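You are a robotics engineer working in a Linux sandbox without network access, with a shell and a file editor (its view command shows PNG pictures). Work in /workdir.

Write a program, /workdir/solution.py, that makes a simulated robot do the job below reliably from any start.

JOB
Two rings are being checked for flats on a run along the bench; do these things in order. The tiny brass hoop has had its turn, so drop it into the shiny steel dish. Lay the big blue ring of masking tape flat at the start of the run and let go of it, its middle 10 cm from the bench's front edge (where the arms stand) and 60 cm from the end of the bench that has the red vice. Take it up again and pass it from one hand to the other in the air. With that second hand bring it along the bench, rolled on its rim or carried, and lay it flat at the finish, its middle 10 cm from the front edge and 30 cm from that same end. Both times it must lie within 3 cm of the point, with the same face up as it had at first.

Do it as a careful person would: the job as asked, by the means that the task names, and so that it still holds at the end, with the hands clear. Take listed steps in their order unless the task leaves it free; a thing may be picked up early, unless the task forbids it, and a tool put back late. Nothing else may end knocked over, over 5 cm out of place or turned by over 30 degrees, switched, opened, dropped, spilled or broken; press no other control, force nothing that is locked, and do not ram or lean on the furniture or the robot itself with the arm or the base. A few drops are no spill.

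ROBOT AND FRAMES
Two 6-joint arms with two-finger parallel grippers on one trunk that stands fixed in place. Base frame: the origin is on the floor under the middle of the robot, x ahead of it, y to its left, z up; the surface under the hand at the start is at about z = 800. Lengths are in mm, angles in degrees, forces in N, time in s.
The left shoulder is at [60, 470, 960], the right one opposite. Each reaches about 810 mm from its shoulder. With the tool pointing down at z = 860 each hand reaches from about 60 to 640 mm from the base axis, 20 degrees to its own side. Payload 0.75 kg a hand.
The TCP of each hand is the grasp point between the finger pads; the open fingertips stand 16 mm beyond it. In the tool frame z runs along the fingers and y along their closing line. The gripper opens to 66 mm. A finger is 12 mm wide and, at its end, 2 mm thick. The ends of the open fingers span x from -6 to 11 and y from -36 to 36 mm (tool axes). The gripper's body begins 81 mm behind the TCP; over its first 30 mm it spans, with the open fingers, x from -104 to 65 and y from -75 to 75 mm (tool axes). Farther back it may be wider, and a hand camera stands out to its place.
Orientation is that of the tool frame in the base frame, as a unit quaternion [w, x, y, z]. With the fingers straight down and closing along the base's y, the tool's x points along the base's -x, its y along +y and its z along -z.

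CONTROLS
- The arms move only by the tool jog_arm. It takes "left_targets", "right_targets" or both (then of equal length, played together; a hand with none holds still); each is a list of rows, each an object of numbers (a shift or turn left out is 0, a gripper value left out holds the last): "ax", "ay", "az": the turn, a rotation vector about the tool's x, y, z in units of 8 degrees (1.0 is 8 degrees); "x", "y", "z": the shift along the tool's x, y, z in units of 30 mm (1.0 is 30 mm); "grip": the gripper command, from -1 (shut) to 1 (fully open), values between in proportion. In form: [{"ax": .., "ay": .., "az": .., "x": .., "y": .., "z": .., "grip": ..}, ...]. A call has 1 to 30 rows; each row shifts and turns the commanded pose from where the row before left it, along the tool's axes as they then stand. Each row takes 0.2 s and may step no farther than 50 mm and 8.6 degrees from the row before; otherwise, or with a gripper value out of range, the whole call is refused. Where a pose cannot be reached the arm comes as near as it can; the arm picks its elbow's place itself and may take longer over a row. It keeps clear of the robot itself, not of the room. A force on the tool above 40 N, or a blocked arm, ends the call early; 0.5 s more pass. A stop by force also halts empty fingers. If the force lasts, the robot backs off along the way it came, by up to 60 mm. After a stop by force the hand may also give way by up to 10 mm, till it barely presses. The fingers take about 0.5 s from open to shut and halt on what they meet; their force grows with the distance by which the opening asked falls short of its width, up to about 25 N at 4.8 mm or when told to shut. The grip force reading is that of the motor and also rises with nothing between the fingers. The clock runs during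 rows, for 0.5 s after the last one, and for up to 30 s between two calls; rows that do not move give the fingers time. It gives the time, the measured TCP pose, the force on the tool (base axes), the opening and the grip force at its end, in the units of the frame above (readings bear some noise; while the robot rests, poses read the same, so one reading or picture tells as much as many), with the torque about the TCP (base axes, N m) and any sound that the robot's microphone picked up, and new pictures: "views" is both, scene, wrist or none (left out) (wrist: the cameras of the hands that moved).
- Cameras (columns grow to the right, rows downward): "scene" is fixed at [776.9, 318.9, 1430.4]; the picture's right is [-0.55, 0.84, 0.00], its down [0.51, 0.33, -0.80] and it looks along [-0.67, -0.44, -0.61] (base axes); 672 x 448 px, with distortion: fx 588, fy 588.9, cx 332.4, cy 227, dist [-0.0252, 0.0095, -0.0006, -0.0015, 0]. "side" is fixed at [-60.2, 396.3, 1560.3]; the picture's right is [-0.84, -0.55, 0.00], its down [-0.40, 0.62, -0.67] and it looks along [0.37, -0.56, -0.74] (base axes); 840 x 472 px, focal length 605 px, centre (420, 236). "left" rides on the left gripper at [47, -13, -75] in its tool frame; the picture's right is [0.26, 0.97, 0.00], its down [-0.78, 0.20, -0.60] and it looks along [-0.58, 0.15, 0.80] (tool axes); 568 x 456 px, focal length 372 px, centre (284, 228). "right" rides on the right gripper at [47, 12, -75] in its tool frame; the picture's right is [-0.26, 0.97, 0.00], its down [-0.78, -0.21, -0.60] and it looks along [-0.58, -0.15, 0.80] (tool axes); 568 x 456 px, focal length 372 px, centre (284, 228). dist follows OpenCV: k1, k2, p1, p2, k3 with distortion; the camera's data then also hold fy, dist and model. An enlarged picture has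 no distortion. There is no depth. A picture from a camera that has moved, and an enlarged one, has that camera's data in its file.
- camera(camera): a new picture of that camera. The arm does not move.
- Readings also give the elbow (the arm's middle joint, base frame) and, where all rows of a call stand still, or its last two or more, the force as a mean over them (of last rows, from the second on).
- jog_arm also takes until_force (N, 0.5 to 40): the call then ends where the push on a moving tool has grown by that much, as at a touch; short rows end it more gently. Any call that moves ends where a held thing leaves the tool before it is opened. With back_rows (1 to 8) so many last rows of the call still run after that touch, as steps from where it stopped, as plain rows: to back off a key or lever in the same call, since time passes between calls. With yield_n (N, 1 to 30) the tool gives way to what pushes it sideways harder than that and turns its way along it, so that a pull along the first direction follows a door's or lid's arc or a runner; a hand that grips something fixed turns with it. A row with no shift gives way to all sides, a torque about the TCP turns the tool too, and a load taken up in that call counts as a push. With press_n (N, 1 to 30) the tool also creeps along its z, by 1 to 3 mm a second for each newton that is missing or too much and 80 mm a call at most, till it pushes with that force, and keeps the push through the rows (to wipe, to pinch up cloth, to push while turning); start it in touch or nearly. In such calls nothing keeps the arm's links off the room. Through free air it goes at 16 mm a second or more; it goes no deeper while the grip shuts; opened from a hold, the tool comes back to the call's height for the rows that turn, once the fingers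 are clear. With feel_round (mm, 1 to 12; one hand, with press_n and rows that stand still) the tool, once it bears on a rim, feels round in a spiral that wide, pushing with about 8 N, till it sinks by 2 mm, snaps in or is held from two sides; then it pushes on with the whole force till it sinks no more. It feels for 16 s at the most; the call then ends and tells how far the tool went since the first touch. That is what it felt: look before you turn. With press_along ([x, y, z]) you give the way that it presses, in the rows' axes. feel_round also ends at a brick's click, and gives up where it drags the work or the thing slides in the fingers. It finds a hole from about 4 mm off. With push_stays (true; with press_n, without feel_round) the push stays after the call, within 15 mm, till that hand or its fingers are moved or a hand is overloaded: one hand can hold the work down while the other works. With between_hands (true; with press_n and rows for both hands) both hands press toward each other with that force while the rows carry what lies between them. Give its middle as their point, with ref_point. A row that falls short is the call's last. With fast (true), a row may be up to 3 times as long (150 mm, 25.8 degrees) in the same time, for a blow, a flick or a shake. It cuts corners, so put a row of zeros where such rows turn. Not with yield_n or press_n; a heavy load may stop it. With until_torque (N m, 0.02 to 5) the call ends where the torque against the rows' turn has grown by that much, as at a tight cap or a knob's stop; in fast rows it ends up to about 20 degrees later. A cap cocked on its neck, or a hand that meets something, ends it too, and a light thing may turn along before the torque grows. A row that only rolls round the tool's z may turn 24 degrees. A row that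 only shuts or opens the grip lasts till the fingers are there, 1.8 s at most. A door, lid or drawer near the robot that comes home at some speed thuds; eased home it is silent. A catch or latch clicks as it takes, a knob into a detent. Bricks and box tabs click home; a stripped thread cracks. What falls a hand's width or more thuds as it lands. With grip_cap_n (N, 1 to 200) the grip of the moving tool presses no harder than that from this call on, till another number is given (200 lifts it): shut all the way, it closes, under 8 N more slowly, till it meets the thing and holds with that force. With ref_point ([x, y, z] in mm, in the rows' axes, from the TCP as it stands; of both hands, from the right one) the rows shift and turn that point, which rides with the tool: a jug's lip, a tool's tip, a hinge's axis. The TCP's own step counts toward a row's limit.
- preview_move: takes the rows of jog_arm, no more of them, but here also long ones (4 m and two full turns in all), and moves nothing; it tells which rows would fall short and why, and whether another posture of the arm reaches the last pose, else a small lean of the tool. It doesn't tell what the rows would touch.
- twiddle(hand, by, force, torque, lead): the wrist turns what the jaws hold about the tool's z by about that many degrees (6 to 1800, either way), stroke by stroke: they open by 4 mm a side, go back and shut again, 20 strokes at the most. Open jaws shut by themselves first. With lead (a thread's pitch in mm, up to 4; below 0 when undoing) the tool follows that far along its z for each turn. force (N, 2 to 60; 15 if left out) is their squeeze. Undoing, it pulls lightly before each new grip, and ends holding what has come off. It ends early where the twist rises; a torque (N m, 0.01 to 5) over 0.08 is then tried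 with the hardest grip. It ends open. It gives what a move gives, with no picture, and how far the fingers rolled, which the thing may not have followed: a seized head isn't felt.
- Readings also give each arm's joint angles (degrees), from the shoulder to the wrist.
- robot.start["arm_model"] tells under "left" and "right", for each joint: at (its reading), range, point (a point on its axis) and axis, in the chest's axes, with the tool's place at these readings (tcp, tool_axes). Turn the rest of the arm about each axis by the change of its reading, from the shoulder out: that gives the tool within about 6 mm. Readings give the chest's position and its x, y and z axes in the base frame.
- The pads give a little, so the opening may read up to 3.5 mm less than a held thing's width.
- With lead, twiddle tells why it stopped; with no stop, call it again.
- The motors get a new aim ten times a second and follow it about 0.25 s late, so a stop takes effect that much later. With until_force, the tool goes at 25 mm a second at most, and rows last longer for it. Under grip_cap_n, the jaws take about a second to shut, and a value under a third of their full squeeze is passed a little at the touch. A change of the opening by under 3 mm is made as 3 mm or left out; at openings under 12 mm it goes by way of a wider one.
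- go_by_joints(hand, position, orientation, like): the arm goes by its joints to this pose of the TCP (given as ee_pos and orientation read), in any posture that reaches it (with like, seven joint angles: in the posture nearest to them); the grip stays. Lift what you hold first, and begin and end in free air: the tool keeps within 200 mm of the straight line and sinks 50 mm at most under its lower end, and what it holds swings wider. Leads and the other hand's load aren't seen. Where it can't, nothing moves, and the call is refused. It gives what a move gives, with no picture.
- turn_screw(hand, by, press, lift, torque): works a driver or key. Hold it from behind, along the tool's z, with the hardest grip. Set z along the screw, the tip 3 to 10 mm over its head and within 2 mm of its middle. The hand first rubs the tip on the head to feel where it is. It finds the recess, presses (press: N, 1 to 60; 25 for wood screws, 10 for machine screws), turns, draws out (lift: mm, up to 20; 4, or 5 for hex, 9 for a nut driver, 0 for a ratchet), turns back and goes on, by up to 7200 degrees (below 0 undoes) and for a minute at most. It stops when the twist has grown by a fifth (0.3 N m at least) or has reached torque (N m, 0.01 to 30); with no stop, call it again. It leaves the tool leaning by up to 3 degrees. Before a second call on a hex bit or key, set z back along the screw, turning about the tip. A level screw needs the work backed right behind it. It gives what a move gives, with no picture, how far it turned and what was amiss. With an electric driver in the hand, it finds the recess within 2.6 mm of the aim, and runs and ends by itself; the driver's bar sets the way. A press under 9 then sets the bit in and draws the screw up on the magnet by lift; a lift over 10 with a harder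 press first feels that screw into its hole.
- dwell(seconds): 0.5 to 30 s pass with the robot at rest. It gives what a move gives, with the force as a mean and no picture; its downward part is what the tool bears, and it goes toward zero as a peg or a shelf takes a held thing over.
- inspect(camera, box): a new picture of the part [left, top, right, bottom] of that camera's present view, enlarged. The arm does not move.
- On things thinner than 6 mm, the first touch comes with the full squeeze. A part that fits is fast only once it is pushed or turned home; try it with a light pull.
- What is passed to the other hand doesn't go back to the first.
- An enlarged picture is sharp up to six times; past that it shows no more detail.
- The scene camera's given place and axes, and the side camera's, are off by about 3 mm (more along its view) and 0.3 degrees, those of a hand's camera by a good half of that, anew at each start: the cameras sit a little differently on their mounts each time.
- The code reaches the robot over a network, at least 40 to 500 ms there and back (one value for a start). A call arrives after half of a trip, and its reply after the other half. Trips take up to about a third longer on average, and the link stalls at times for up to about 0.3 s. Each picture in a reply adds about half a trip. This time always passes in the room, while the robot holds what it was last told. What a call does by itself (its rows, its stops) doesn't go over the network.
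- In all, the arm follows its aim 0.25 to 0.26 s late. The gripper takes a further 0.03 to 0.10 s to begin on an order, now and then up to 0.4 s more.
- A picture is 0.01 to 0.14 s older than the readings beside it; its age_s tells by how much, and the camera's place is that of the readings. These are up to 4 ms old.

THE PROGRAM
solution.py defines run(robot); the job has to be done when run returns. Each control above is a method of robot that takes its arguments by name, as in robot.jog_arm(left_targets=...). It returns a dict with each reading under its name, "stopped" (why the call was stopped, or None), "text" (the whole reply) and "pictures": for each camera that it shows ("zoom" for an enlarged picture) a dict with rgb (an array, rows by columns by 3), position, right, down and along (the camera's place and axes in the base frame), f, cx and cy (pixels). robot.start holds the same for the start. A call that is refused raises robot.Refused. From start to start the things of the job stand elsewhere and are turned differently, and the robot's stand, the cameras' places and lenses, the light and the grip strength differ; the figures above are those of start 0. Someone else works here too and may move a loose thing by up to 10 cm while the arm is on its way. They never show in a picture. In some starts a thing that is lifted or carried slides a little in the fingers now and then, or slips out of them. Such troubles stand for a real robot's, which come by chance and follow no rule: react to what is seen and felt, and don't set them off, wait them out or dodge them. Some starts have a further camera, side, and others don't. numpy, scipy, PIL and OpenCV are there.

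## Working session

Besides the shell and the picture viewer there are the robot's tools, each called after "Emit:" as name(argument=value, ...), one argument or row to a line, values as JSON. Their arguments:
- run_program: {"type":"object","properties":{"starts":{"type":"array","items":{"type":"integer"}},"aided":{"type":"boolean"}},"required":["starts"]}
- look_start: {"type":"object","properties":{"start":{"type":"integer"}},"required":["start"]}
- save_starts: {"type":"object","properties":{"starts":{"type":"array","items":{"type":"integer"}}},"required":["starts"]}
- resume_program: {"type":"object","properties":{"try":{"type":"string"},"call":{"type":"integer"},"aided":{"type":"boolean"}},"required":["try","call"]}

Start 0 reads:
clock: 0.0
left_ee_pos: [330.4, 127.5, 1046.4]
left_orientation: [-0.004, 0.0, 1.0, 0.005]
left_wrist_force: [1.6, -0.5, 1.2]
left_torque: [0.04, 0.01, -0.01]
left_opening: 66.0
left_grasp_force: 0.1
left_joint angles: [51.7, 15.9, 0.0, 71.5, 0.0, 93.4, 51.6]
left_elbow: [146.1, 360.0, 1231.9]
right_ee_pos: [352.6, -224.9, 1016.1]
right_orientation: [-0.003, -0.001, 1.0, -0.004]
right_wrist_force: [0.5, 0.7, 0.2]
right_torque: [-0.02, 0.04, -0.01]
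right_opening: 66.0
right_grasp_force: 0.0
right_joint angles: [40.0, 5.1, 0.0, 92.1, 0.0, 83.4, 39.8]
right_elbow: [126.2, -414.8, 1253.0]
chest position: [0.0, 0.1, 960.0]
chest axes: [[1.0, -0.0002, 0.0], [0.0002, 1.0, 0.0], [0.0, 0.0, 1.0]]
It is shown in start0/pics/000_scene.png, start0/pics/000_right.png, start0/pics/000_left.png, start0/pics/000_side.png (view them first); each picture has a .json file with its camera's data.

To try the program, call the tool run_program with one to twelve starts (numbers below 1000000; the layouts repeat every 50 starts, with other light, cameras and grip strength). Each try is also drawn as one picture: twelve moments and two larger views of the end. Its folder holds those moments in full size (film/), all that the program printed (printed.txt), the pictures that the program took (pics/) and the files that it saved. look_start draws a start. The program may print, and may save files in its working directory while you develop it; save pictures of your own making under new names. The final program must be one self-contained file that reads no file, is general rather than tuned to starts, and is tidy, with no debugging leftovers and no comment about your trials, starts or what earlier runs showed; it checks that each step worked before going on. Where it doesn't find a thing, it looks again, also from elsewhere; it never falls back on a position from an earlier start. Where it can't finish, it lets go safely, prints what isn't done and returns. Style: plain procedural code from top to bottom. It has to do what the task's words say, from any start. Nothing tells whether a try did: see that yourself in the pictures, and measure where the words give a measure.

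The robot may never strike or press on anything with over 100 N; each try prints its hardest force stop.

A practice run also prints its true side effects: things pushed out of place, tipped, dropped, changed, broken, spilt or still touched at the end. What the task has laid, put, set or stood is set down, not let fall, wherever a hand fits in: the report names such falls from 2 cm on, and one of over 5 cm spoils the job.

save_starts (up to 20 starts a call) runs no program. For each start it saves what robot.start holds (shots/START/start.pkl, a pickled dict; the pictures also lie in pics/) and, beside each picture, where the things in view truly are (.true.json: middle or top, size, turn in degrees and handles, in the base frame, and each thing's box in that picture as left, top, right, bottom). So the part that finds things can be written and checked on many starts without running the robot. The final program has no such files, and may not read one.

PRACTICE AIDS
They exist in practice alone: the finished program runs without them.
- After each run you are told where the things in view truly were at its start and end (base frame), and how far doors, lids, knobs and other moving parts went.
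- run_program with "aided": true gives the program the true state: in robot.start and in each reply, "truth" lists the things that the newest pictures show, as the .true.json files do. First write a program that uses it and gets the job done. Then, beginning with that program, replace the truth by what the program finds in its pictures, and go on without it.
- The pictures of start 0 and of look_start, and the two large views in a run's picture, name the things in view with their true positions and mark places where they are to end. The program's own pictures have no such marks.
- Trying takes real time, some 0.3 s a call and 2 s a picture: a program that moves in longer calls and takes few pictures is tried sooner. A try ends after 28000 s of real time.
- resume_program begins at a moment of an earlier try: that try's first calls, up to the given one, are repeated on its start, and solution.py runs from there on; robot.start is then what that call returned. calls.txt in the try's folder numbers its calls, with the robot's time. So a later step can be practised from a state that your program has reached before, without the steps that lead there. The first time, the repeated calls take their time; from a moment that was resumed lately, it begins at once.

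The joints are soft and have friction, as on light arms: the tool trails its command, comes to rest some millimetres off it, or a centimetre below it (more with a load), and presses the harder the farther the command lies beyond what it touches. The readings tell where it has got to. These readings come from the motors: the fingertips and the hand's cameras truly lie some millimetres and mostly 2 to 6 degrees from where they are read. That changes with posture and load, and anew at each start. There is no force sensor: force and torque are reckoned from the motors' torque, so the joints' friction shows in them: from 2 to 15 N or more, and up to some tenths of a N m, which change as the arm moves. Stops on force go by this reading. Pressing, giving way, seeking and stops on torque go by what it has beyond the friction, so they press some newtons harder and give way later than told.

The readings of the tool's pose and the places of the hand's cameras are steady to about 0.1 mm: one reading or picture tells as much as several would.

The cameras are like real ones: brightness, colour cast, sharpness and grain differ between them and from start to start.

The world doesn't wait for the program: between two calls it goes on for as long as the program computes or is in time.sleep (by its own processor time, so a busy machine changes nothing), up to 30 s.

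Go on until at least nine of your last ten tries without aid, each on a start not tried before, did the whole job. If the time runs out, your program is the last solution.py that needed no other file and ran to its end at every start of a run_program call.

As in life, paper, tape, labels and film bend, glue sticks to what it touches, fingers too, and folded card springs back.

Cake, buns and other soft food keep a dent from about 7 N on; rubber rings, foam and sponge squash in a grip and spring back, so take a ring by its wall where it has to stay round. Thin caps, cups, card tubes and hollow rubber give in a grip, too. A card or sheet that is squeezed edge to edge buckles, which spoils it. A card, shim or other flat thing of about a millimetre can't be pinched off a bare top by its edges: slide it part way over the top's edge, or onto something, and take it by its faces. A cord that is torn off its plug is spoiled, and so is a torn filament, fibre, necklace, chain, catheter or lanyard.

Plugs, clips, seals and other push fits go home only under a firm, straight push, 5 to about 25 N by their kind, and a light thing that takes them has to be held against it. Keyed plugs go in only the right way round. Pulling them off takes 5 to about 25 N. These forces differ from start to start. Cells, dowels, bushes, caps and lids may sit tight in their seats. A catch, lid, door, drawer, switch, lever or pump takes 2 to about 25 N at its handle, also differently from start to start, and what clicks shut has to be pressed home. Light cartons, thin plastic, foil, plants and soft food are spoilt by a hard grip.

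```bash
cd /workdir && ls -laR . | head -50 && cat start0/pics/*.json && nproc && free -g && python3 -c "import cv2, scipy, numpy; print(cv2.__version__, scipy.__version__, numpy.__version__)"; python3 --version
```

```text
.:
total 16
drwxr-xr-x  4 agent agent 4096 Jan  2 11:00 .
drwxr-xr-x 22 root  root  4096 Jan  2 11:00 ..
drwxr-xr-x  2 agent agent 4096 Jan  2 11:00 pics
drwxr-xr-x  3 agent agent 4096 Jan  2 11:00 start0

./pics:
total 8
drwxr-xr-x 2 agent agent 4096 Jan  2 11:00 .
drwxr-xr-x 4 agent agent 4096 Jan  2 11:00 ..

./start0:
total 12
drwxr-xr-x 3 agent agent 4096 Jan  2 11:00 .
drwxr-xr-x 4 agent agent 4096 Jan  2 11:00 ..
drwxr-xr-x 2 agent agent 4096 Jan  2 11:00 pics

./start0/pics:
total 1868
drwxr-xr-x 2 agent agent   4096 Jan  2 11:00 .
drwxr-xr-x 3 agent agent   4096 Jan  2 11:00 ..
-rw-r--r-- 1 agent agent    195 Jan  1  1970 000_left.json
-rw-r--r-- 1 agent agent 387121 Jan  1  1970 000_left.png
-rw-r--r-- 1 agent agent    196 Jan  1  1970 000_right.json
-rw-r--r-- 1 agent agent 445284 Jan  1  1970 000_right.png
-rw-r--r-- 1 agent agent    274 Jan  1  1970 000_scene.json
-rw-r--r-- 1 agent agent 446680 Jan  1  1970 000_scene.png
-rw-r--r-- 1 agent agent    194 Jan  1  1970 000_side.json
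-rw-r--r-- 1 agent agent 600409 Jan  1  1970 000_side.png
{"position": [283.5, 115.3, 1121.6], "right": [-0.2546, 0.9669, 0.0129], "down": [0.7809, 0.1976, 0.5925], "along": [0.5705, 0.161, -0.8054], "f": 372.5, "cx": 284.0, "cy": 228.0, "age_s": 0.043}{"position": [305.8, -211.6, 1092.7], "right": [0.2546, 0.967, -0.0083], "down": [0.78, -0.2002, 0.5929], "along": [0.5717, -0.1574, -0.8052], "f": 372.5, "cx": 284.0, "cy": 228.0, "age_s": 0.041}{"position": [776.9, 318.9, 1430.4], "right": [-0.5471, 0.837, 0.0], "down": [0.5071, 0.3314, -0.7956], "along": [-0.666, -0.4353, -0.6058], "f": 588.0, "cx": 332.4, "cy": 227.0, "fy": 588.9, "dist": [-0.0252, 0.0095, -0.0006, -0.0015, 0], "model": "radial", "age_s": 0.057}{"position": [-60.2, 396.3, 1560.3], "right": [-0.8384, -0.545, 0.0], "down": [-0.4033, 0.6204, -0.6727], "along": [0.3666, -0.564, -0.7399], "f": 604.8, "cx": 420.0, "cy": 236.0, "age_s": 0.07}2
               total        used        free      shared  buff/cache   available
Mem:               3           0           3           0           0           3
Swap:              0           0           0
4.12.0 1.16.1 2.3.5
Python 3.13.15
```

View /workdir/start0/pics/000_scene.png

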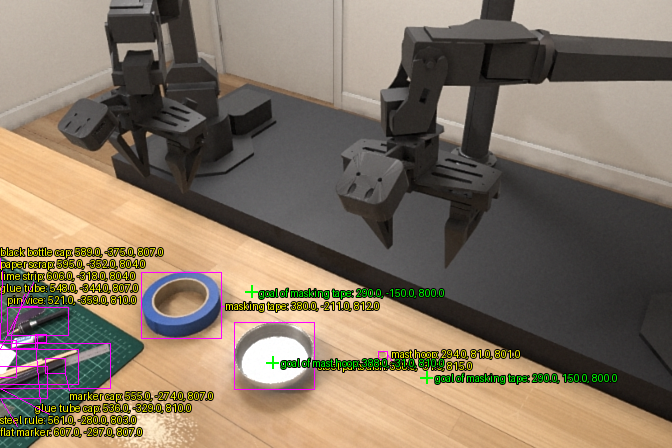

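View /workdir/start0/pics/000_side.png

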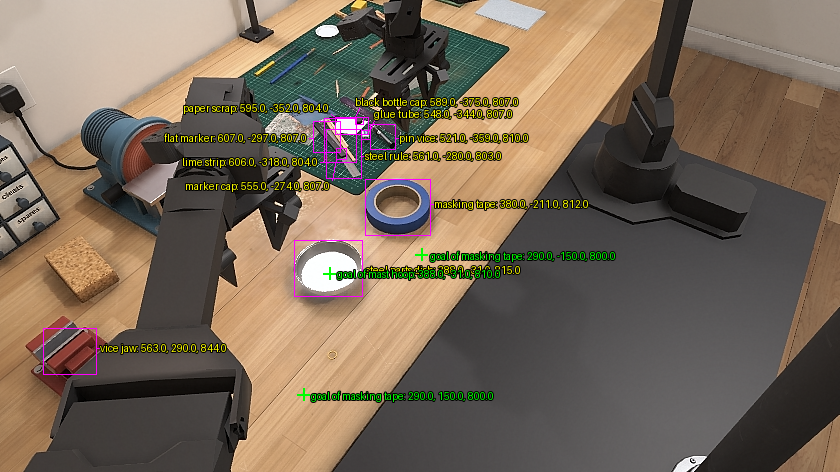

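View /workdir/start0/pics/000_left.png

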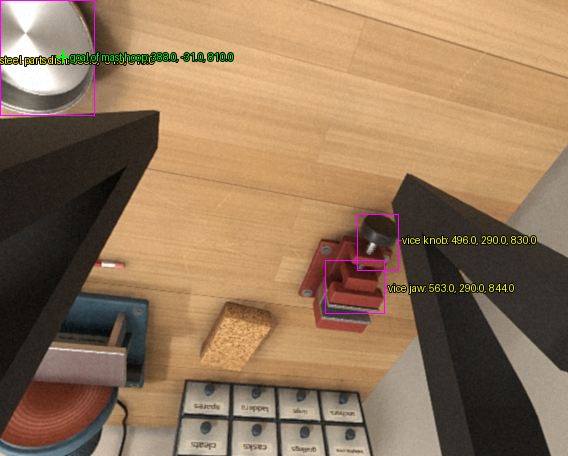

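View /workdir/start0/pics/000_right.png

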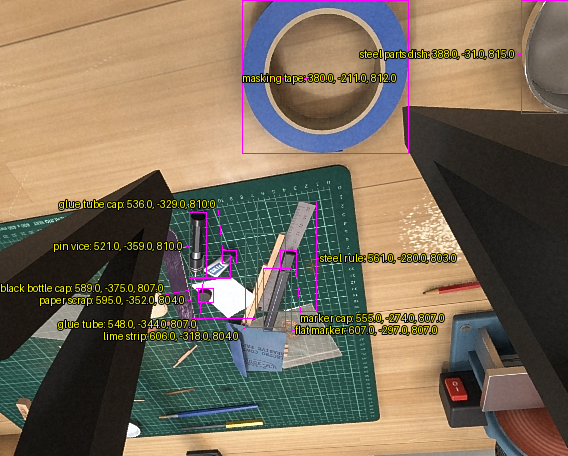

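Emit:
save_starts(
  starts=[0,1,2,3,4,5,6,7,8,9,10,11,12,13,14,15,16,17,18,19],
)

```text
shots/0: start.pkl, pics/000_scene.true.json, pics/000_right.true.json, pics/000_left.true.json, pics/000_side.true.json
shots/1: start.pkl, pics/000_scene.true.json, pics/000_right.true.json, pics/000_left.true.json, pics/000_side.true.json
shots/2: start.pkl, pics/000_scene.true.json, pics/000_right.true.json, pics/000_left.true.json, pics/000_side.true.json
shots/3: start.pkl, pics/000_scene.true.json, pics/000_right.true.json, pics/000_left.true.json, pics/000_side.true.json
shots/4: start.pkl, pics/000_scene.true.json, pics/000_right.true.json, pics/000_left.true.json, pics/000_side.true.json
shots/5: start.pkl, pics/000_scene.true.json, pics/000_right.true.json, pics/000_left.true.json, pics/000_side.true.json
shots/6: start.pkl, pics/000_scene.true.json, pics/000_right.true.json, pics/000_left.true.json, pics/000_side.true.json
shots/7: start.pkl, pics/000_scene.true.json, pics/000_right.true.json, pics/000_left.true.json, pics/000_side.true.json
shots/8: start.pkl, pics/000_scene.true.json, pics/000_right.true.json, pics/000_left.true.json, pics/000_side.true.json
shots/9: start.pkl, pics/000_scene.true.json, pics/000_right.true.json, pics/000_left.true.json, pics/000_side.true.json
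shots/10: start.pkl, pics/000_scene.true.json, pics/000_right.true.json, pics/000_left.true.json, pics/000_side.true.json
shots/11: start.pkl, pics/000_scene.true.json, pics/000_right.true.json, pics/000_left.true.json, pics/000_side.true.json
shots/12: start.pkl, pics/000_scene.true.json, pics/000_right.true.json, pics/000_left.true.json, pics/000_side.true.json
shots/13: start.pkl, pics/000_scene.true.json, pics/000_right.true.json, pics/000_left.true.json, pics/000_side.true.json
shots/14: start.pkl, pics/000_scene.true.json, pics/000_right.true.json, pics/000_left.true.json, pics/000_side.true.json
shots/15: start.pkl, pics/000_scene.true.json, pics/000_right.true.json, pics/000_left.true.json, pics/000_side.true.json
shots/16: start.pkl, pics/000_scene.true.json, pics/000_right.true.json, pics/000_left.true.json, pics/000_side.true.json
shots/17: start.pkl, pics/000_scene.true.json, pics/000_right.true.json, pics/000_left.true.json, pics/000_side.true.json
shots/18: start.pkl, pics/000_scene.true.json, pics/000_right.true.json, pics/000_left.true.json, pics/000_side.true.json
shots/19: start.pkl, pics/000_scene.true.json, pics/000_right.true.json, pics/000_left.true.json, pics/000_side.true.json
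```

```bash
cd /workdir && ls shots/0 shots/0/pics && cat shots/0/pics/000_scene.true.json; echo; cat shots/0/pics/000_side.true.json; echo; python3 -c "
import pickle
s=pickle.load(open('shots/0/start.pkl','rb'))
for k,v in s.items():
    if k=='pictures':
        for c,p in v.items(): print(c,{a:(b if a!='rgb' else b.shape) for a,b in p.items()})
    else: print(k,repr(v))
"
```

```text
shots/0:
pics
start.pkl

shots/0/pics:
000_left.json
000_left.png
000_left.true.json
000_right.json
000_right.png
000_right.true.json
000_scene.json
000_scene.png
000_scene.true.json
000_side.json
000_side.png
000_side.true.json
{"time_s": 0.0, "things": [{"name": "mast hoop", "centre": [294.0, 81.0, 801.0], "size": [13.0, 13.0, 2.0], "yaw": -140.0, "tilt": 0, "foot_top_z": [800.0, 802.0], "box": [378, 351, 387, 359]}, {"name": "parts dish", "top": [388.0, -31.0, 810.0], "size": [66.0, 66.0], "yaw": 2.0}, {"name": "masking tape", "centre": [380.0, -211.0, 812.0], "size": [112.0, 112.0, 25.0], "yaw": 95.0, "tilt": 0, "foot_top_z": [800.0, 825.0], "box": [141, 272, 221, 338]}, {"name": "bench front strip", "top": [320.0, -500.0, 800.0], "size": [1720.0, 230.0], "yaw": -90.0}, {"name": "steel parts dish", "centre": [388.0, -31.0, 815.0], "size": [105.0, 102.0, 29.0], "yaw": 2.0, "tilt": 0, "foot_top_z": [800.0, 829.0], "box": [234, 322, 314, 389]}, {"name": "marker cap", "centre": [555.0, -274.0, 807.0], "size": [24.0, 13.0, 7.0], "yaw": 156.0, "tilt": 0, "foot_top_z": [804.0, 810.0], "box": [45, 358, 65, 373]}, {"name": "pin vice", "centre": [521.0, -359.0, 810.0], "size": [81.0, 14.0, 14.0], "yaw": -22.0, "tilt": 9, "foot_top_z": [802.0, 817.0], "box": [7, 307, 68, 335]}, {"name": "glue tube cap", "centre": [536.0, -329.0, 810.0], "size": [9.0, 9.0, 12.0], "yaw": -141.0, "tilt": 81, "foot_top_z":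 [805.0, 816.0], "box": [35, 334, 46, 342]}, {"name": "steel rule", "centre": [561.0, -280.0, 803.0], "size": [156.0, 16.0, 1.0], "yaw": 151.0, "tilt": 0, "foot_top_z": [803.0, 804.0], "box": [-12, 343, 110, 388]}, {"name": "glue tube", "centre": [548.0, -344.0, 807.0], "size": [18.0, 12.0, 43.0], "yaw": -141.0, "tilt": 81, "foot_top_z": [798.0, 816.0], "box": [11, 335, 37, 348]}, {"name": "vice knob", "centre": [496.0, 290.0, 830.0], "moves": "turns", "axis": [1.0, 0.0, 0.0], "pivot": [490.0, 290.0, 830.0], "now": 0.0, "shut_open": [0.0, 2160.0]}, {"name": "flat marker", "centre": [607.0, -297.0, 807.0], "size": [112.0, 12.0, 6.0], "yaw": 156.0, "tilt": 0, "foot_top_z": [804.0, 810.0], "box": [-12, 366, 47, 398]}, {"name": "lime strip", "centre": [606.0, -318.0, 804.0], "size": [190.0, 6.0, 3.0], "yaw": 151.0, "tilt": 0, "foot_top_z": [803.0, 806.0], "box": [-12, 349, 78, 384]}, {"name": "vice jaw", "centre": [563.0, 290.0, 844.0], "moves": "slides", "axis": [1.0, 0.0, 0.0], "now": 0.0, "shut_open": [0.0, 18.0]}, {"name": "paper scrap", "centre": [595.0, -352.0, 804.0], "corners": [[634.0, -362.0, 804.0], [600.0, -320.0, 806.0], [570.0, -340.0, 803.0], [574.0, -387.0, 803.0]], "top_z": 806.0, "own_corners": [[570.0, -340.0, 803.0], [574.0, -387.0, 803.0], [634.0, -362.0, 804.0], [614.0, -331.0, 806.0]], "lies_open": 1.0, "box": [-12, 340, 16, 377]}, {"name": "black bottle cap", "centre": [589.0, -375.0, 807.0], "size": [15.0, 15.0, 7.0], "yaw": -90.0, "tilt": 0, "foot_top_z": [803.0, 810.0], "box": [-12, 344, -4, 355]}]}
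{"time_s": 0.0, "things": [{"name": "mast hoop", "centre": [294.0, 81.0, 801.0], "size": [13.0, 13.0, 2.0], "yaw": -140.0, "tilt": 0, "foot_top_z": [800.0, 802.0]}, {"name": "parts dish", "top": [388.0, -31.0, 810.0], "size": [66.0, 66.0], "yaw": 2.0}, {"name": "masking tape", "centre": [380.0, -211.0, 812.0], "size": [112.0, 112.0, 25.0], "yaw": 95.0, "tilt": 0, "foot_top_z": [800.0, 825.0], "box": [365, 179, 430, 235]}, {"name": "bench front strip", "top": [320.0, -500.0, 800.0], "size": [1720.0, 230.0], "yaw": -90.0}, {"name": "steel parts dish", "centre": [388.0, -31.0, 815.0], "size": [105.0, 102.0, 29.0], "yaw": 2.0, "tilt": 0, "foot_top_z": [800.0, 829.0], "box": [294, 240, 362, 296]}, {"name": "marker cap", "centre": [555.0, -274.0, 807.0], "size": [24.0, 13.0, 7.0], "yaw": 156.0, "tilt": 0, "foot_top_z": [804.0, 810.0], "box": [336, 148, 346, 159]}, {"name": "pin vice", "centre": [521.0, -359.0, 810.0], "size": [81.0, 14.0, 14.0], "yaw": -22.0, "tilt": 9, "foot_top_z": [802.0, 817.0], "box": [370, 124, 395, 149]}, {"name": "glue tube cap", "centre": [536.0, -329.0, 810.0], "size": [9.0, 9.0, 12.0], "yaw": -141.0, "tilt": 81, "foot_top_z": [805.0, 816.0]}, {"name": "steel rule", "centre": [561.0, -280.0, 803.0], "size": [156.0, 16.0, 1.0], "yaw": 151.0, "tilt": 0, "foot_top_z": [803.0, 804.0], "box": [326, 129, 361, 178]}, {"name": "glue tube", "centre": [548.0, -344.0, 807.0], "size": [18.0, 12.0, 43.0], "yaw": -141.0, "tilt": 81, "foot_top_z": [798.0, 816.0], "box": [361, 130, 370, 139]}, {"name": "vice knob", "centre": [496.0, 290.0, 830.0], "moves": "turns", "axis": [1.0, 0.0, 0.0], "pivot": [490.0, 290.0, 830.0], "now": 0.0, "shut_open": [0.0, 2160.0]}, {"name": "flat marker", "centre": [607.0, -297.0, 807.0], "size": [112.0, 12.0, 6.0], "yaw": 156.0, "tilt":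 0, "foot_top_z": [804.0, 810.0], "box": [313, 121, 340, 152]}, {"name": "lime strip", "centre": [606.0, -318.0, 804.0], "size": [190.0, 6.0, 3.0], "yaw": 151.0, "tilt": 0, "foot_top_z": [803.0, 806.0], "box": [324, 118, 356, 162]}, {"name": "vice jaw", "centre": [563.0, 290.0, 844.0], "moves": "slides", "axis": [1.0, 0.0, 0.0], "now": 0.0, "shut_open": [0.0, 18.0], "box": [43, 328, 96, 374]}, {"name": "paper scrap", "centre": [595.0, -352.0, 804.0], "corners": [[634.0, -362.0, 804.0], [600.0, -320.0, 806.0], [570.0, -340.0, 803.0], [574.0, -387.0, 803.0]], "top_z": 806.0, "own_corners": [[570.0, -340.0, 803.0], [574.0, -387.0, 803.0], [634.0, -362.0, 804.0], [614.0, -331.0, 806.0]], "lies_open": 1.0, "box": [335, 117, 368, 134]}, {"name": "black bottle cap", "centre": [589.0, -375.0, 807.0], "size": [15.0, 15.0, 7.0], "yaw": -90.0, "tilt": 0, "foot_top_z": [803.0, 810.0], "box": [355, 117, 363, 124]}]}
stopped None
text 'clock: 0.0\nleft_ee_pos: [330.4, 127.5, 1046.4]\nleft_orientation: [-0.004, 0.0, 1.0, 0.005]\nleft_wrist_force: [1.6, -0.5, 1.2]\nleft_torque: [0.04, 0.01, -0.01]\nleft_opening: 66.0\nleft_grasp_force: 0.1\nleft_joint angles: [51.7, 15.9, 0.0, 71.5, 0.0, 93.4, 51.6]\nleft_elbow: [146.1, 360.0, 1231.9]\nright_ee_pos: [352.6, -224.9, 1016.1]\nright_orientation: [-0.003, -0.001, 1.0, -0.004]\nright_wrist_force: [0.5, 0.7, 0.2]\nright_torque: [-0.02, 0.04, -0.01]\nright_opening: 66.0\nright_grasp_force: 0.0\nright_joint angles: [40.0, 5.1, 0.0, 92.1, 0.0, 83.4, 39.8]\nright_elbow: [126.2, -414.8, 1253.0]\nchest position: [0.0, 0.1, 960.0]\nchest axes: [[1.0, -0.0002, 0.0], [0.0002, 1.0, 0.0], [0.0, 0.0, 1.0]]'
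clock 0.0
left_ee_pos [330.4, 127.5, 1046.4]
left_orientation [-0.004, 0.0, 1.0, 0.005]
left_wrist_force [1.6, -0.5, 1.2]
left_torque [0.04, 0.01, -0.01]
left_opening 66.0
left_grasp_force 0.1
left_joint angles [51.7, 15.9, 0.0, 71.5, 0.0, 93.4, 51.6]
left_elbow [146.1, 360.0, 1231.9]
right_ee_pos [352.6, -224.9, 1016.1]
right_orientation [-0.003, -0.001, 1.0, -0.004]
right_wrist_force [0.5, 0.7, 0.2]
right_torque [-0.02, 0.04, -0.01]
right_opening 66.0
right_grasp_force 0.0
right_joint angles [40.0, 5.1, 0.0, 92.1, 0.0, 83.4, 39.8]
right_elbow [126.2, -414.8, 1253.0]
chest position [0.0, 0.1, 960.0]
chest axes [[1.0, -0.0002, 0.0], [0.0002, 1.0, 0.0], [0.0, 0.0, 1.0]]
scene {'position': array([ 776.9,  318.9, 1430.4]), 'right': array([-0.5471,  0.837 ,  0.    ]), 'down': array([ 0.5071,  0.3314, -0.7956]), 'along': array([-0.666 , -0.4353, -0.6058]), 'f': 588.0, 'cx': 332.4, 'cy': 227.0, 'fy': 588.9, 'dist': array([-0.0252,  0.0095, -0.0006, -0.0015,  0.    ]), 'model': 'radial', 'age_s': 0.057, 'rgb': (448, 672, 3)}
right {'position': array([ 305.8, -211.6, 1092.7]), 'right': array([ 0.2546,  0.967 , -0.0083]), 'down': array([ 0.78  , -0.2002,  0.5929]), 'along': array([ 0.5717, -0.1574, -0.8052]), 'f': 372.5, 'cx': 284.0, 'cy': 228.0, 'age_s': 0.041, 'rgb': (456, 568, 3)}
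left {'position': array([ 283.5,  115.3, 1121.6]), 'right': array([-0.2546,  0.9669,  0.0129]), 'down': array([0.7809, 0.1976, 0.5925]), 'along': array([ 0.5705,  0.161 , -0.8054]), 'f': 372.5, 'cx': 284.0, 'cy': 228.0, 'age_s': 0.043, 'rgb': (456, 568, 3)}
side {'position': array([ -60.2,  396.3, 1560.3]), 'right': array([-0.8384, -0.545 ,  0.    ]), 'down': array([-0.4033,  0.6204, -0.6727]), 'along': array([ 0.3666, -0.564 , -0.7399]), 'f': 604.8, 'cx': 420.0, 'cy': 236.0, 'age_s': 0.07, 'rgb': (472, 840, 3)}
arm_model {'left': {'at': [51.72, 15.9, 0.0, 71.47, 0.0, 93.44, 51.63], 'range': [[-175.0, 175.0], [-104.0, 70.0], [0.0, 0.0], [2.0, 178.0], [-175.0, 175.0], [-105.0, 126.0], [-175.0, 175.0]], 'point': [[60.0, 470.0, -48.0], [60.0, 470.0, 0.0], [60.0, 470.0, 0.0], [146.4, 360.5, 272.2], [270.2, 203.7, 281.4], [332.1, 125.3, 286.0], [331.1, 126.4, 181.3]], 'axis': [[0.0, 0.0, -1.0], [0.785, 0.6195, 0.0], [0.0, 0.0, 0.0], [0.785, 0.6195, 0.0], [-0.6189, 0.7842, -0.0459], [0.785, 0.6195, 0.0], [0.0088, -0.0111, 0.9999]], 'slides': [False, False, False, False, False, False, False], 'tcp': [330.4, 127.5, 86.3], 'tool_axes': [[-1.0, 0.0007, 0.008], [0.0007, 0.9999, 0.0111], [-0.008, 0.0111, -0.9999]]}, 'right': {'at': [39.97, 5.12, 0.0, 92.08, -0.03, 83.37, 39.81], 'range': [[-175.0, 175.0], [-104.0, 70.0], [0.0, 0.0], [2.0, 178.0], [-175.0, 175.0], [-105.0, 126.0], [-175.0, 175.0]], 'point': [[60.0, -470.0, -48.1], [60.0, -470.0, 0.0], [60.0, -470.0, 0.0], [126.0, -414.7, 293.5], [278.0, -287.2, 268.4], [354.1, -223.5, 255.9], [353.3, -224.2, 151.1]], 'axis': [[0.0, 0.0, 1.0], [-0.6424, 0.7664, 0.0], [0.0, 0.0, 0.0], [-0.6424, 0.7664, 0.0], [0.7603, 0.6373, -0.1254], [-0.6425, 0.7663, -0.0004], [-0.0074, -0.0068, -1.0]], 'slides': [False, False, False, False, False, False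, False], 'tcp': [352.7, -224.8, 56.1], 'tool_axes': [[-1.0, -0.002, 0.0066], [-0.0021, 1.0, -0.0068], [-0.0066, -0.0068, -1.0]]}}
```

```bash
cd /workdir && cat > summ.py <<'E'
import pickle, json, glob, os, sys
import numpy as np
for n in sorted(int(x) for x in os.listdir('shots')):
    s=pickle.load(open(f'shots/{n}/start.pkl','rb'))
    T={}
    for f in glob.glob(f'shots/{n}/pics/*.true.json'):
        for t in json.load(open(f))['things']: T[t['name']]=t
    def c(k):
        t=T.get(k)
        if not t: return None
        return [int(v) for v in t.get('centre',t.get('top'))]+[int(v) for v in t.get('size',[])]+[t.get('yaw')]
    print(n,list(s['pictures']),'hoop',c('mast hoop'),'tape',c('masking tape'),'dish',c('steel parts dish'),'strip',c('bench front strip'),'vice',c('vice jaw'))
    print('    scene',s['pictures']['scene']['position'],s['pictures']['scene']['along'],s['pictures']['scene']['f'],'L',s['left_ee_pos'],'R',s['right_ee_pos'],s['chest position'], s['chest axes'][0])
E
python3 summ.py
```

```text
0 ['scene', 'right', 'left', 'side'] hoop [294, 81, 801, 13, 13, 2, -140.0] tape [380, -211, 812, 112, 112, 25, 95.0] dish [388, -31, 815, 105, 102, 29, 2.0] strip [320, -500, 800, 1720, 230, -90.0] vice [563, 290, 844, None]
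    scene [ 776.9  318.9 1430.4] [-0.666  -0.4353 -0.6058] 588.0 L [330.4, 127.5, 1046.4] R [352.6, -224.9, 1016.1] [0.0, 0.1, 960.0] [1.0, -0.0002, 0.0]
1 ['scene', 'right', 'left', 'side'] hoop [344, 91, 801, 13, 13, 2, -170.0] tape [433, -192, 812, 112, 112, 25, -74.0] dish [404, -27, 815, 105, 102, 29, 24.0] strip [370, -500, 800, 1720, 230, -90.0] vice [613, 290, 844, None]
    scene [   2.   349.9 1593.8] [ 0.3033 -0.4945 -0.8145] 588.0 L [323.8, 143.5, 1015.0] R [320.8, -150.2, 1046.4] [-0.0, 0.0, 960.0] [1.0, -0.0002, 0.0]
2 ['scene', 'right', 'left', 'side'] hoop [236, -52, 801, 13, 13, 2, 90.0] tape [397, -266, 812, 112, 112, 25, 3.0] dish [444, -9, 815, 105, 102, 29, -170.0] strip [320, -500, 800, 1720, 230, -90.0] vice None
    scene [-316.4 -412.1 1484.1] [ 0.6829  0.4699 -0.5593] 588.0 L [285.0, 56.1, 1081.7] R [356.7, -292.7, 1060.8] [0.0, 0.1, 960.0] [1.0, 0.0, 0.0]
3 ['scene', 'right', 'left', 'side'] hoop [299, 48, 801, 13, 13, 2, -103.0] tape [496, -212, 812, 112, 112, 25, -86.0] dish [533, 69, 815, 105, 102, 29, 63.0] strip [420, -500, 800, 1720, 230, -90.0] vice [663, 290, 844, None]
    scene [ 312.5  698.8 1282.5] [-0.0149 -0.9094 -0.4157] 588.0 L [322.5, 148.2, 1045.8] R [373.4, -188.1, 1014.5] [0.1, 0.2, 960.1] [1.0, -0.0002, 0.0]
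4 ['scene', 'right', 'left', 'side'] hoop [270, 68, 801, 13, 13, 2, 130.0] tape [440, -228, 812, 112, 112, 25, 96.0] dish [422, 0, 815, 105, 102, 29, -107.0] strip [370, -500, 800, 1720, 230, -90.0] vice None
    scene [ 511.2  575.6 1438.7] [-0.3232 -0.7292 -0.6032] 588.0 L [275.7, 91.3, 1086.0] R [315.4, -161.3, 1081.1] [0.1, 0.2, 960.0] [1.0, 0.0, 0.0]
5 ['scene', 'right', 'left', 'side'] hoop [212, -6, 801, 13, 13, 2, 80.0] tape [393, -159, 812, 112, 112, 25, 86.0] dish [415, 8, 815, 105, 102, 29, -57.0] strip [320, -500, 800, 1720, 230, -90.0] vice [563, 290, 844, None]
    scene [ 158.3  755.  1169.3] [ 0.0414 -0.9703 -0.2382] 588.0 L [343.0, 87.6, 1014.0] R [324.0, -143.3, 1038.0] [-0.0, -0.1, 960.2] [1.0, -0.0002, 0.0]
6 ['scene', 'right', 'left', 'side'] hoop [269, -14, 801, 13, 13, 2, -58.0] tape [391, -242, 812, 112, 112, 25, 174.0] dish [393, -17, 815, 105, 102, 29, 121.0] strip [320, -500, 800, 1720, 230, -90.0] vice None
    scene [-348.2 -437.9 1394.1] [ 0.7322  0.4906 -0.4724] 588.0 L [286.1, 48.3, 1041.3] R [399.0, -308.8, 1082.5] [-0.1, 0.1, 959.9] [1.0, 0.0, 0.0]
7 ['scene', 'right', 'left', 'side'] hoop [334, 123, 801, 13, 13, 2, 127.0] tape [450, -140, 812, 112, 112, 25, -90.0] dish [493, 96, 815, 105, 102, 29, 150.0] strip [370, -450, 800, 1720, 230, -90.0] vice [613, 340, 844, None]
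    scene [ 806.6 -177.9 1539.9] [-0.598   0.2249 -0.7693] 506.5 L [318.2, 156.6, 1086.4] R [279.9, -74.7, 1060.7] [0.1, -0.3, 959.9] [1.0, -0.0002, 0.0]
8 ['scene', 'right', 'left', 'side'] hoop [318, -78, 801, 13, 13, 2, -123.0] tape [400, -190, 812, 112, 112, 25, -90.0] dish [286, 1, 815, 105, 102, 29, 156.0] strip [320, -500, 800, 1720, 230, -90.0] vice [563, 290, 844, None]
    scene [-179.4 -373.6 1547.6] [ 0.5333  0.4843 -0.6935] 588.0 L [286.2, 47.7, 1084.3] R [289.4, -204.4, 1107.5] [-0.0, 0.0, 960.0] [1.0, 0.0, 0.0]
9 ['scene', 'right', 'left', 'side'] hoop [377, -74, 801, 13, 13, 2, -73.0] tape [493, -187, 812, 112, 112, 25, 99.0] dish [528, -30, 815, 105, 102, 29, -28.0] strip [420, -500, 800, 1720, 230, -90.0] vice None
    scene [1000.  -140.  1417.3] [-0.7755  0.1103 -0.6217] 588.0 L [285.2, 52.9, 1063.5] R [336.2, -248.8, 1067.7] [-0.1, -0.0, 959.9] [1.0, -0.0002, 0.0]
10 ['scene', 'right', 'left', 'side'] hoop [314, -57, 801, 13, 13, 2, 81.0] tape [450, -190, 812, 112, 112, 25, -90.0] dish [488, -35, 815, 105, 102, 29, 16.0] strip [370, -500, 800, 1720, 230, -90.0] vice [613, 290, 844, None]
    scene [ 210.4  709.5 1254.7] [ 0.0753 -0.9311 -0.3569] 588.0 L [340.6, 97.9, 1014.4] R [313.0, -165.5, 1076.0] [0.1, 0.1, 960.1] [1.0, -0.0002, 0.0]
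11 ['scene', 'right', 'left', 'side'] hoop [310, -84, 801, 13, 13, 2, -72.0] tape [489, -214, 812, 112, 112, 25, -1.0] dish [486, -12, 815, 105, 102, 29, 25.0] strip [420, -500, 800, 1720, 230, -90.0] vice [663, 290, 844, None]
    scene [ 944.    33.5 1489.6] [-0.7318 -0.1056 -0.6733] 588.0 L [334.0, 118.4, 1014.5] R [381.6, -228.4, 1048.4] [-0.1, 0.1, 959.9] [1.0, 0.0, 0.0]
12 ['scene', 'right', 'left', 'side'] hoop [369, -104, 801, 13, 13, 2, 112.0] tape [430, -211, 812, 112, 112, 25, -8.0] dish [485, 54, 815, 105, 102, 29, 69.0] strip [370, -500, 800, 1720, 230, -90.0] vice None
    scene [ 894.6 -255.7 1458.3] [-0.6805  0.2554 -0.6868] 581.7 L [285.9, 51.4, 1082.9] R [289.0, -204.3, 1144.0] [0.0, 0.1, 960.1] [1.0, 0.0, 0.0]
13 ['scene', 'right', 'left', 'side'] hoop [295, -52, 801, 13, 13, 2, -50.0] tape [437, -225, 812, 112, 112, 25, 8.0] dish [424, -47, 815, 105, 102, 29, -163.0] strip [370, -500, 800, 1720, 230, -90.0] vice [613, 290, 844, None]
    scene [ 837.   -34.4 1574.8] [-0.6491 -0.0268 -0.7602] 588.0 L [341.1, 95.4, 1014.4] R [303.0, -183.8, 1123.1] [-0.2, -0.1, 960.1] [1.0, -0.0002, 0.0]
14 ['scene', 'right', 'left', 'side'] hoop [356, -235, 801, 13, 13, 2, 72.0] tape [483, -307, 812, 112, 112, 25, -87.0] dish [447, -85, 815, 105, 102, 29, -130.0] strip [420, -550, 800, 1720, 230, -90.0] vice None
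    scene [ 999.3 -119.2 1477.7] [-0.7643  0.0091 -0.6448] 588.0 L [290.7, -3.2, 1054.6] R [291.1, -300.6, 1145.0] [-0.0, -0.0, 959.9] [1.0, -0.0002, 0.0]
15 ['scene', 'right', 'left', 'side'] hoop [271, 21, 801, 13, 13, 2, 173.0] tape [393, -310, 812, 112, 112, 25, 2.0] dish [398, -63, 815, 105, 102, 29, -166.0] strip [320, -500, 800, 1720, 230, -90.0] vice None
    scene [ 590.2  521.3 1456.3] [-0.4573 -0.6532 -0.6035] 588.0 L [342.3, 92.4, 1013.6] R [421.2, -348.6, 1062.3] [-0.1, 0.1, 960.0] [1.0, -0.0002, 0.0]
16 ['scene', 'right', 'left', 'side'] hoop [358, -140, 801, 13, 13, 2, 48.0] tape [500, -140, 812, 112, 112, 25, -90.0] dish [413, 73, 815, 105, 102, 29, -99.0] strip [420, -450, 800, 1720, 230, -90.0] vice [663, 340, 844, None]
    scene [1021.1   16.6 1375.6] [-0.8234 -0.0164 -0.5672] 588.0 L [336.5, 109.1, 1014.3] R [327.9, -133.8, 1051.0] [0.1, 0.1, 960.0] [1.0, 0.0, 0.0]
17 ['scene', 'right', 'left', 'side'] hoop [228, 32, 801, 13, 13, 2, 63.0] tape [400, -190, 812, 112, 112, 25, -90.0] dish [331, -31, 815, 105, 102, 29, -42.0] strip [320, -500, 800, 1720, 230, -90.0] vice [563, 290, 844, None]
    scene [-196.4 -450.5 1530.5] [ 0.5051  0.565  -0.6524] 588.0 L [271.6, 102.7, 1067.1] R [261.1, -127.1, 1073.3] [0.0, -0.1, 960.0] [1.0, 0.0, 0.0]
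18 ['scene', 'right', 'left', 'side'] hoop [337, -177, 801, 13, 13, 2, -176.0] tape [435, -277, 812, 112, 112, 25, 171.0] dish [419, -46, 815, 105, 102, 29, -17.0] strip [370, -500, 800, 1720, 230, -90.0] vice None
    scene [ 895.  -623.3 1097.9] [-0.7162  0.6644 -0.2137] 554.6 L [289.3, 28.0, 1051.0] R [407.5, -325.0, 1061.9] [0.1, -0.1, 960.2] [1.0, 0.0, 0.0]
19 ['scene', 'right', 'left', 'side'] hoop [319, -166, 801, 13, 13, 2, 73.0] tape [450, -190, 812, 112, 112, 25, -90.0] dish [333, -61, 815, 105, 102, 29, 4.0] strip [370, -500, 800, 1720, 230, -90.0] vice [613, 290, 844, None]
    scene [ 762.8  292.2 1545.1] [-0.6064 -0.3777 -0.6997] 588.0 L [343.3, 88.1, 1014.8] R [329.7, -257.5, 1105.1] [0.3, -0.1, 960.0] [1.0, 0.0, 0.0]
```

```bash
cd /workdir && cat > mont.py <<'E'
import sys, cv2, numpy as np
def mont(files,out,cols=3,w=None):
    ims=[cv2.imread(f) if isinstance(f,str) else f for f in files]
    ims=[i for i in ims if i is not None]
    if w: ims=[cv2.resize(i,(w,int(i.shape[0]*w/i.shape[1])),interpolation=cv2.INTER_AREA) for i in ims]
    H=max(i.shape[0] for i in ims);W=max(i.shape[1] for i in ims)
    rows=(len(ims)+cols-1)//cols
    M=np.zeros((rows*H,cols*W,3),np.uint8)
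    for k,i in enumerate(ims):
        M[(k//cols)*H:(k//cols)*H+i.shape[0],(k%cols)*W:(k%cols)*W+i.shape[1]]=i
    cv2.imwrite(out,M)
if __name__=='__main__':
    mont(sys.argv[4:],sys.argv[1],int(sys.argv[2]),int(sys.argv[3]) or None)
E
mkdir -p v; python3 mont.py v/a.png 3 0 shots/{0,1,2,3,4,5,6,7,8}/pics/000_scene.png
```

```text
(no output)
```

View /workdir/v/a.png

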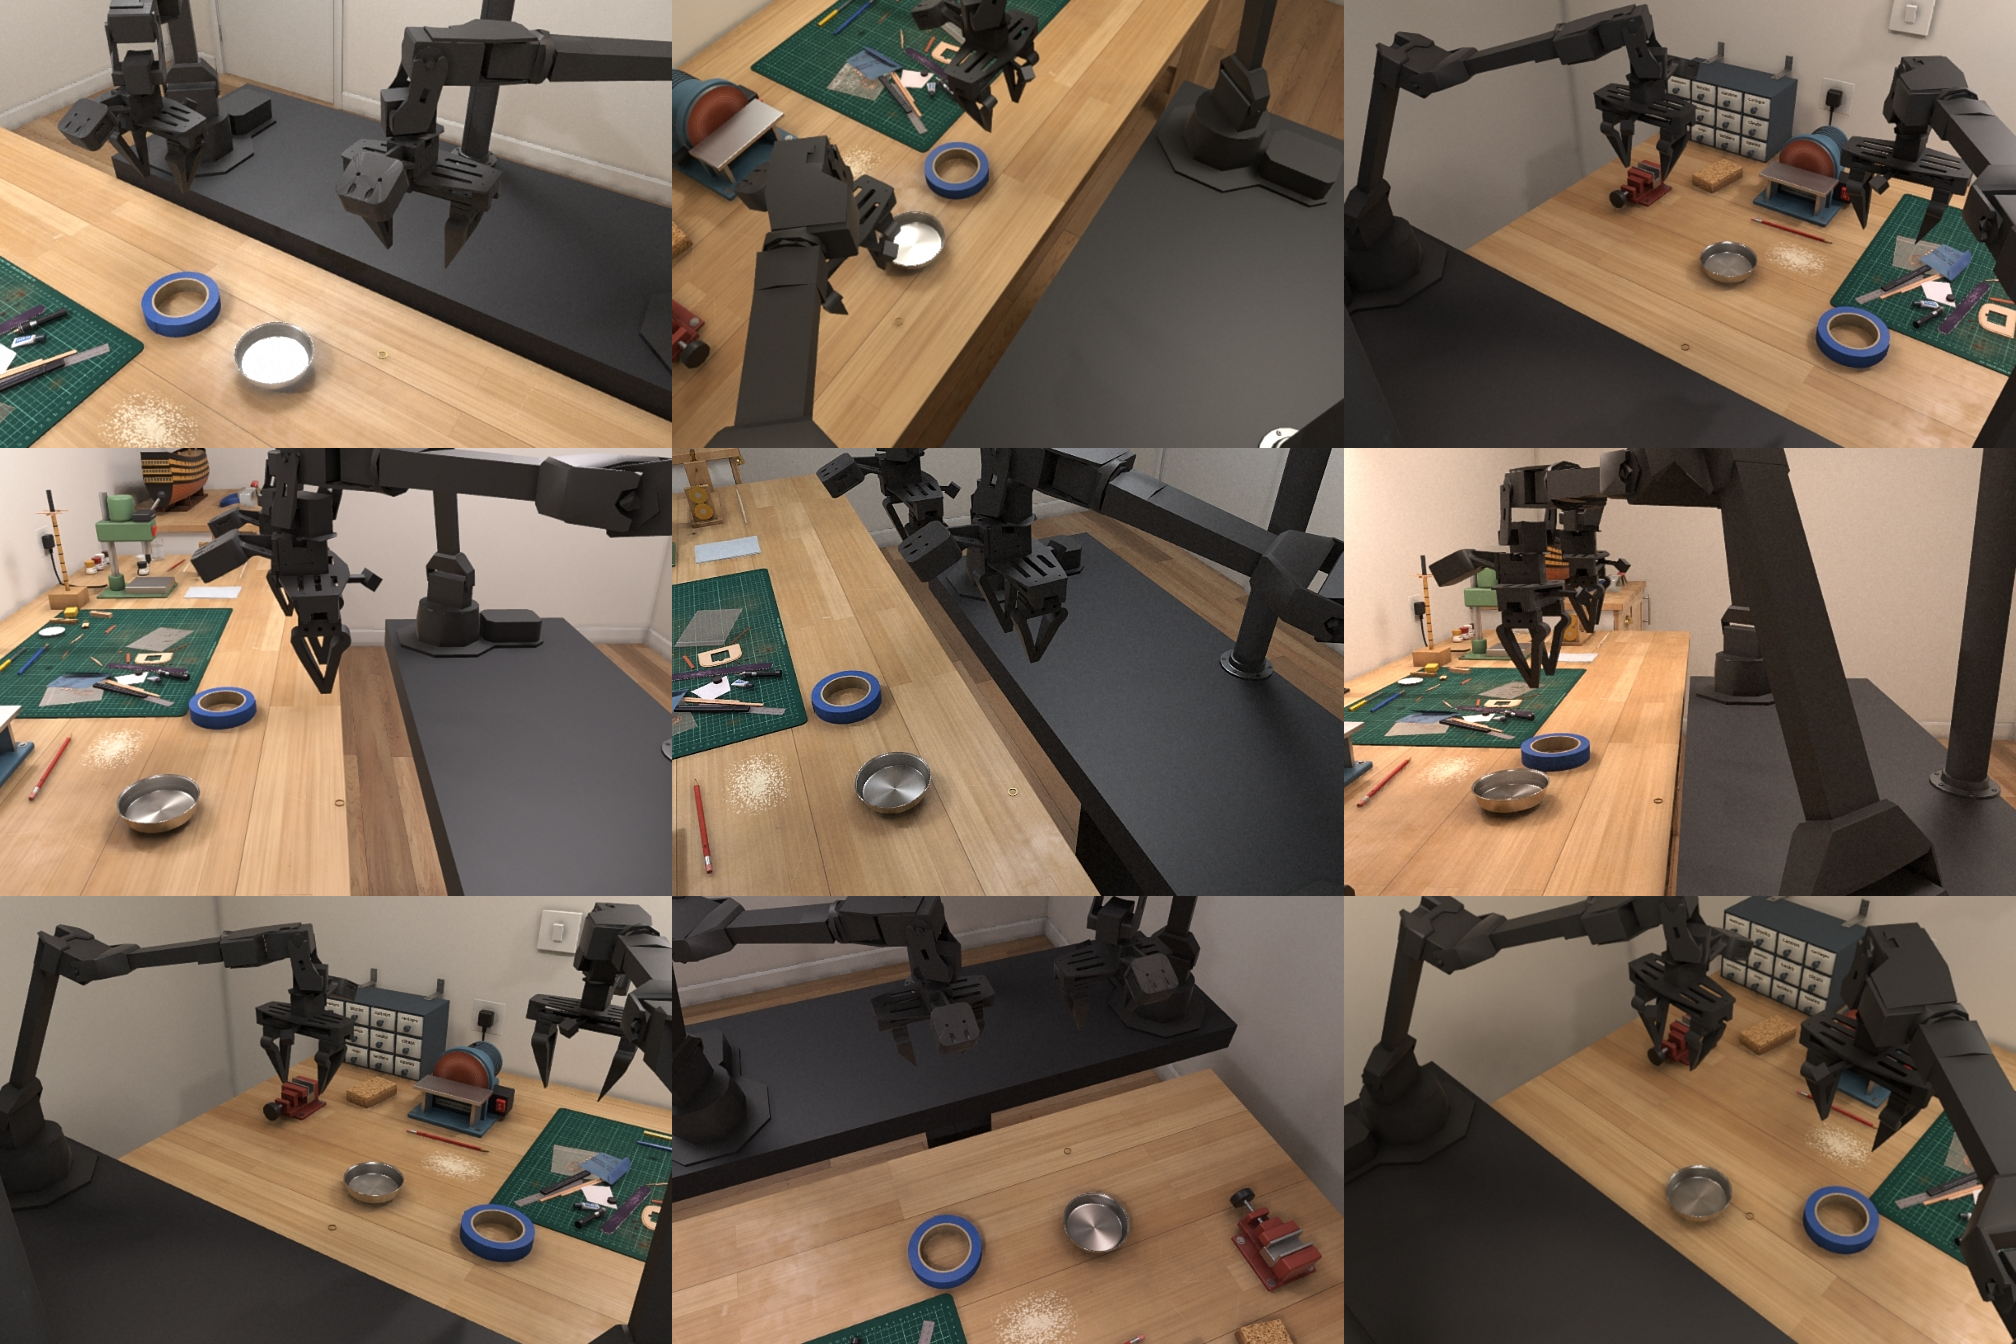

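```bash
cd /workdir && python3 mont.py v/a.png 3 0 shots/{9,10,11,12,13,14,15,16,17,18,19}/pics/000_scene.png; python3 mont.py v/b.png 3 672 shots/{1,2,3,4,5,6,7,8,9,14,16,18}/pics/000_side.png; python3 -c "
import pickle
for n in range(20):
    s=pickle.load(open(f'shots/{n}/start.pkl','rb'));p=s['pictures']['side'];print(n,p['position'],p['along'],p['f'],p['rgb'].shape,p.get('dist'), s['pictures']['left']['f'],s['pictures']['left'].get('dist'),s['pictures']['left']['rgb'].shape,s['pictures']['scene']['rgb'].shape)
"
```

```text
0 [ -60.2  396.3 1560.3] [ 0.3666 -0.564  -0.7399] 604.8 (472, 840, 3) None 372.5 None (456, 568, 3) (448, 672, 3)
1 [ 712.3  584.7 1202.3] [-0.556  -0.7695 -0.3142] 648.4 (472, 840, 3) None 372.5 None (456, 568, 3) (448, 672, 3)
2 [ 593.3  451.2 1527.7] [-0.4498 -0.5602 -0.6956] 648.4 (472, 840, 3) None 372.5 None (456, 568, 3) (448, 672, 3)
3 [1008.6  234.9 1282.5] [-0.7946 -0.3628 -0.4869] 648.4 (472, 840, 3) None 372.5 None (456, 568, 3) (448, 672, 3)
4 [ 947.   -45.  1429.7] [-0.7892 -0.0252 -0.6136] 648.4 (472, 840, 3) None 372.5 None (456, 568, 3) (448, 672, 3)
5 [ 850.5  111.7 1442.9] [-0.7345 -0.176  -0.6554] 648.4 (472, 840, 3) None 372.5 None (456, 568, 3) (448, 672, 3)
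6 [ 924.  -198.2 1394.1] [-0.8019  0.1317 -0.5827] 648.4 (472, 840, 3) None 372.5 None (456, 568, 3) (448, 672, 3)
7 [ -77.2  357.4 1539.9] [ 0.4328 -0.4452 -0.7839] 648.4 (472, 840, 3) None 372.5 None (456, 568, 3) (448, 672, 3)
8 [ 745.3  127.6 1579.3] [-0.6235 -0.1897 -0.7585] 648.4 (472, 840, 3) None 372.5 None (456, 568, 3) (448, 672, 3)
9 [ 499.3 -672.1 1417.3] [-0.1908  0.7566 -0.6254] 592.2 (472, 840, 3) None 372.5 None (456, 568, 3) (448, 672, 3)
10 [ 826.5  231.2 1509. ] [-0.639  -0.3054 -0.706 ] 648.4 (472, 840, 3) None 372.5 None (456, 568, 3) (448, 672, 3)
11 [ 484.6  582.4 1485.9] [-0.2379 -0.7243 -0.6472] 648.4 (472, 840, 3) None 372.5 None (456, 568, 3) (448, 672, 3)
12 [ 506.7  495.5 1516.4] [-0.317  -0.6169 -0.7204] 648.4 (472, 840, 3) None 372.5 None (456, 568, 3) (448, 672, 3)
13 [ 323.   261.6 1738. ] [-0.0848 -0.3541 -0.9313] 648.4 (472, 840, 3) None 372.5 None (456, 568, 3) (448, 672, 3)
14 [ 235.1 -173.6 1802.3] [ 0.1155  0.1217 -0.9858] 648.4 (472, 840, 3) None 372.5 None (456, 568, 3) (448, 672, 3)
15 [ 838.4 -427.8 1456.3] [-0.6525  0.3797 -0.6558] 549.0 (472, 840, 3) None 372.5 None (456, 568, 3) (448, 672, 3)
16 [ 335.1 -629.6 1445.5] [-0.0226  0.7788 -0.6269] 631.1 (472, 840, 3) None 372.5 None (456, 568, 3) (448, 672, 3)
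17 [ 762.8  201.2 1530.5] [-0.654  -0.2905 -0.6985] 648.4 (472, 840, 3) None 372.5 None (456, 568, 3) (448, 672, 3)
18 [ 318.5 -830.7 1281.2] [-0.0032  0.8996 -0.4367] 612.3 (472, 840, 3) None 372.5 None (456, 568, 3) (448, 672, 3)
19 [-177.9 -331.3 1545.1] [ 0.5762  0.4203 -0.701 ] 648.4 (472, 840, 3) None 372.5 None (456, 568, 3) (448, 672, 3)
```

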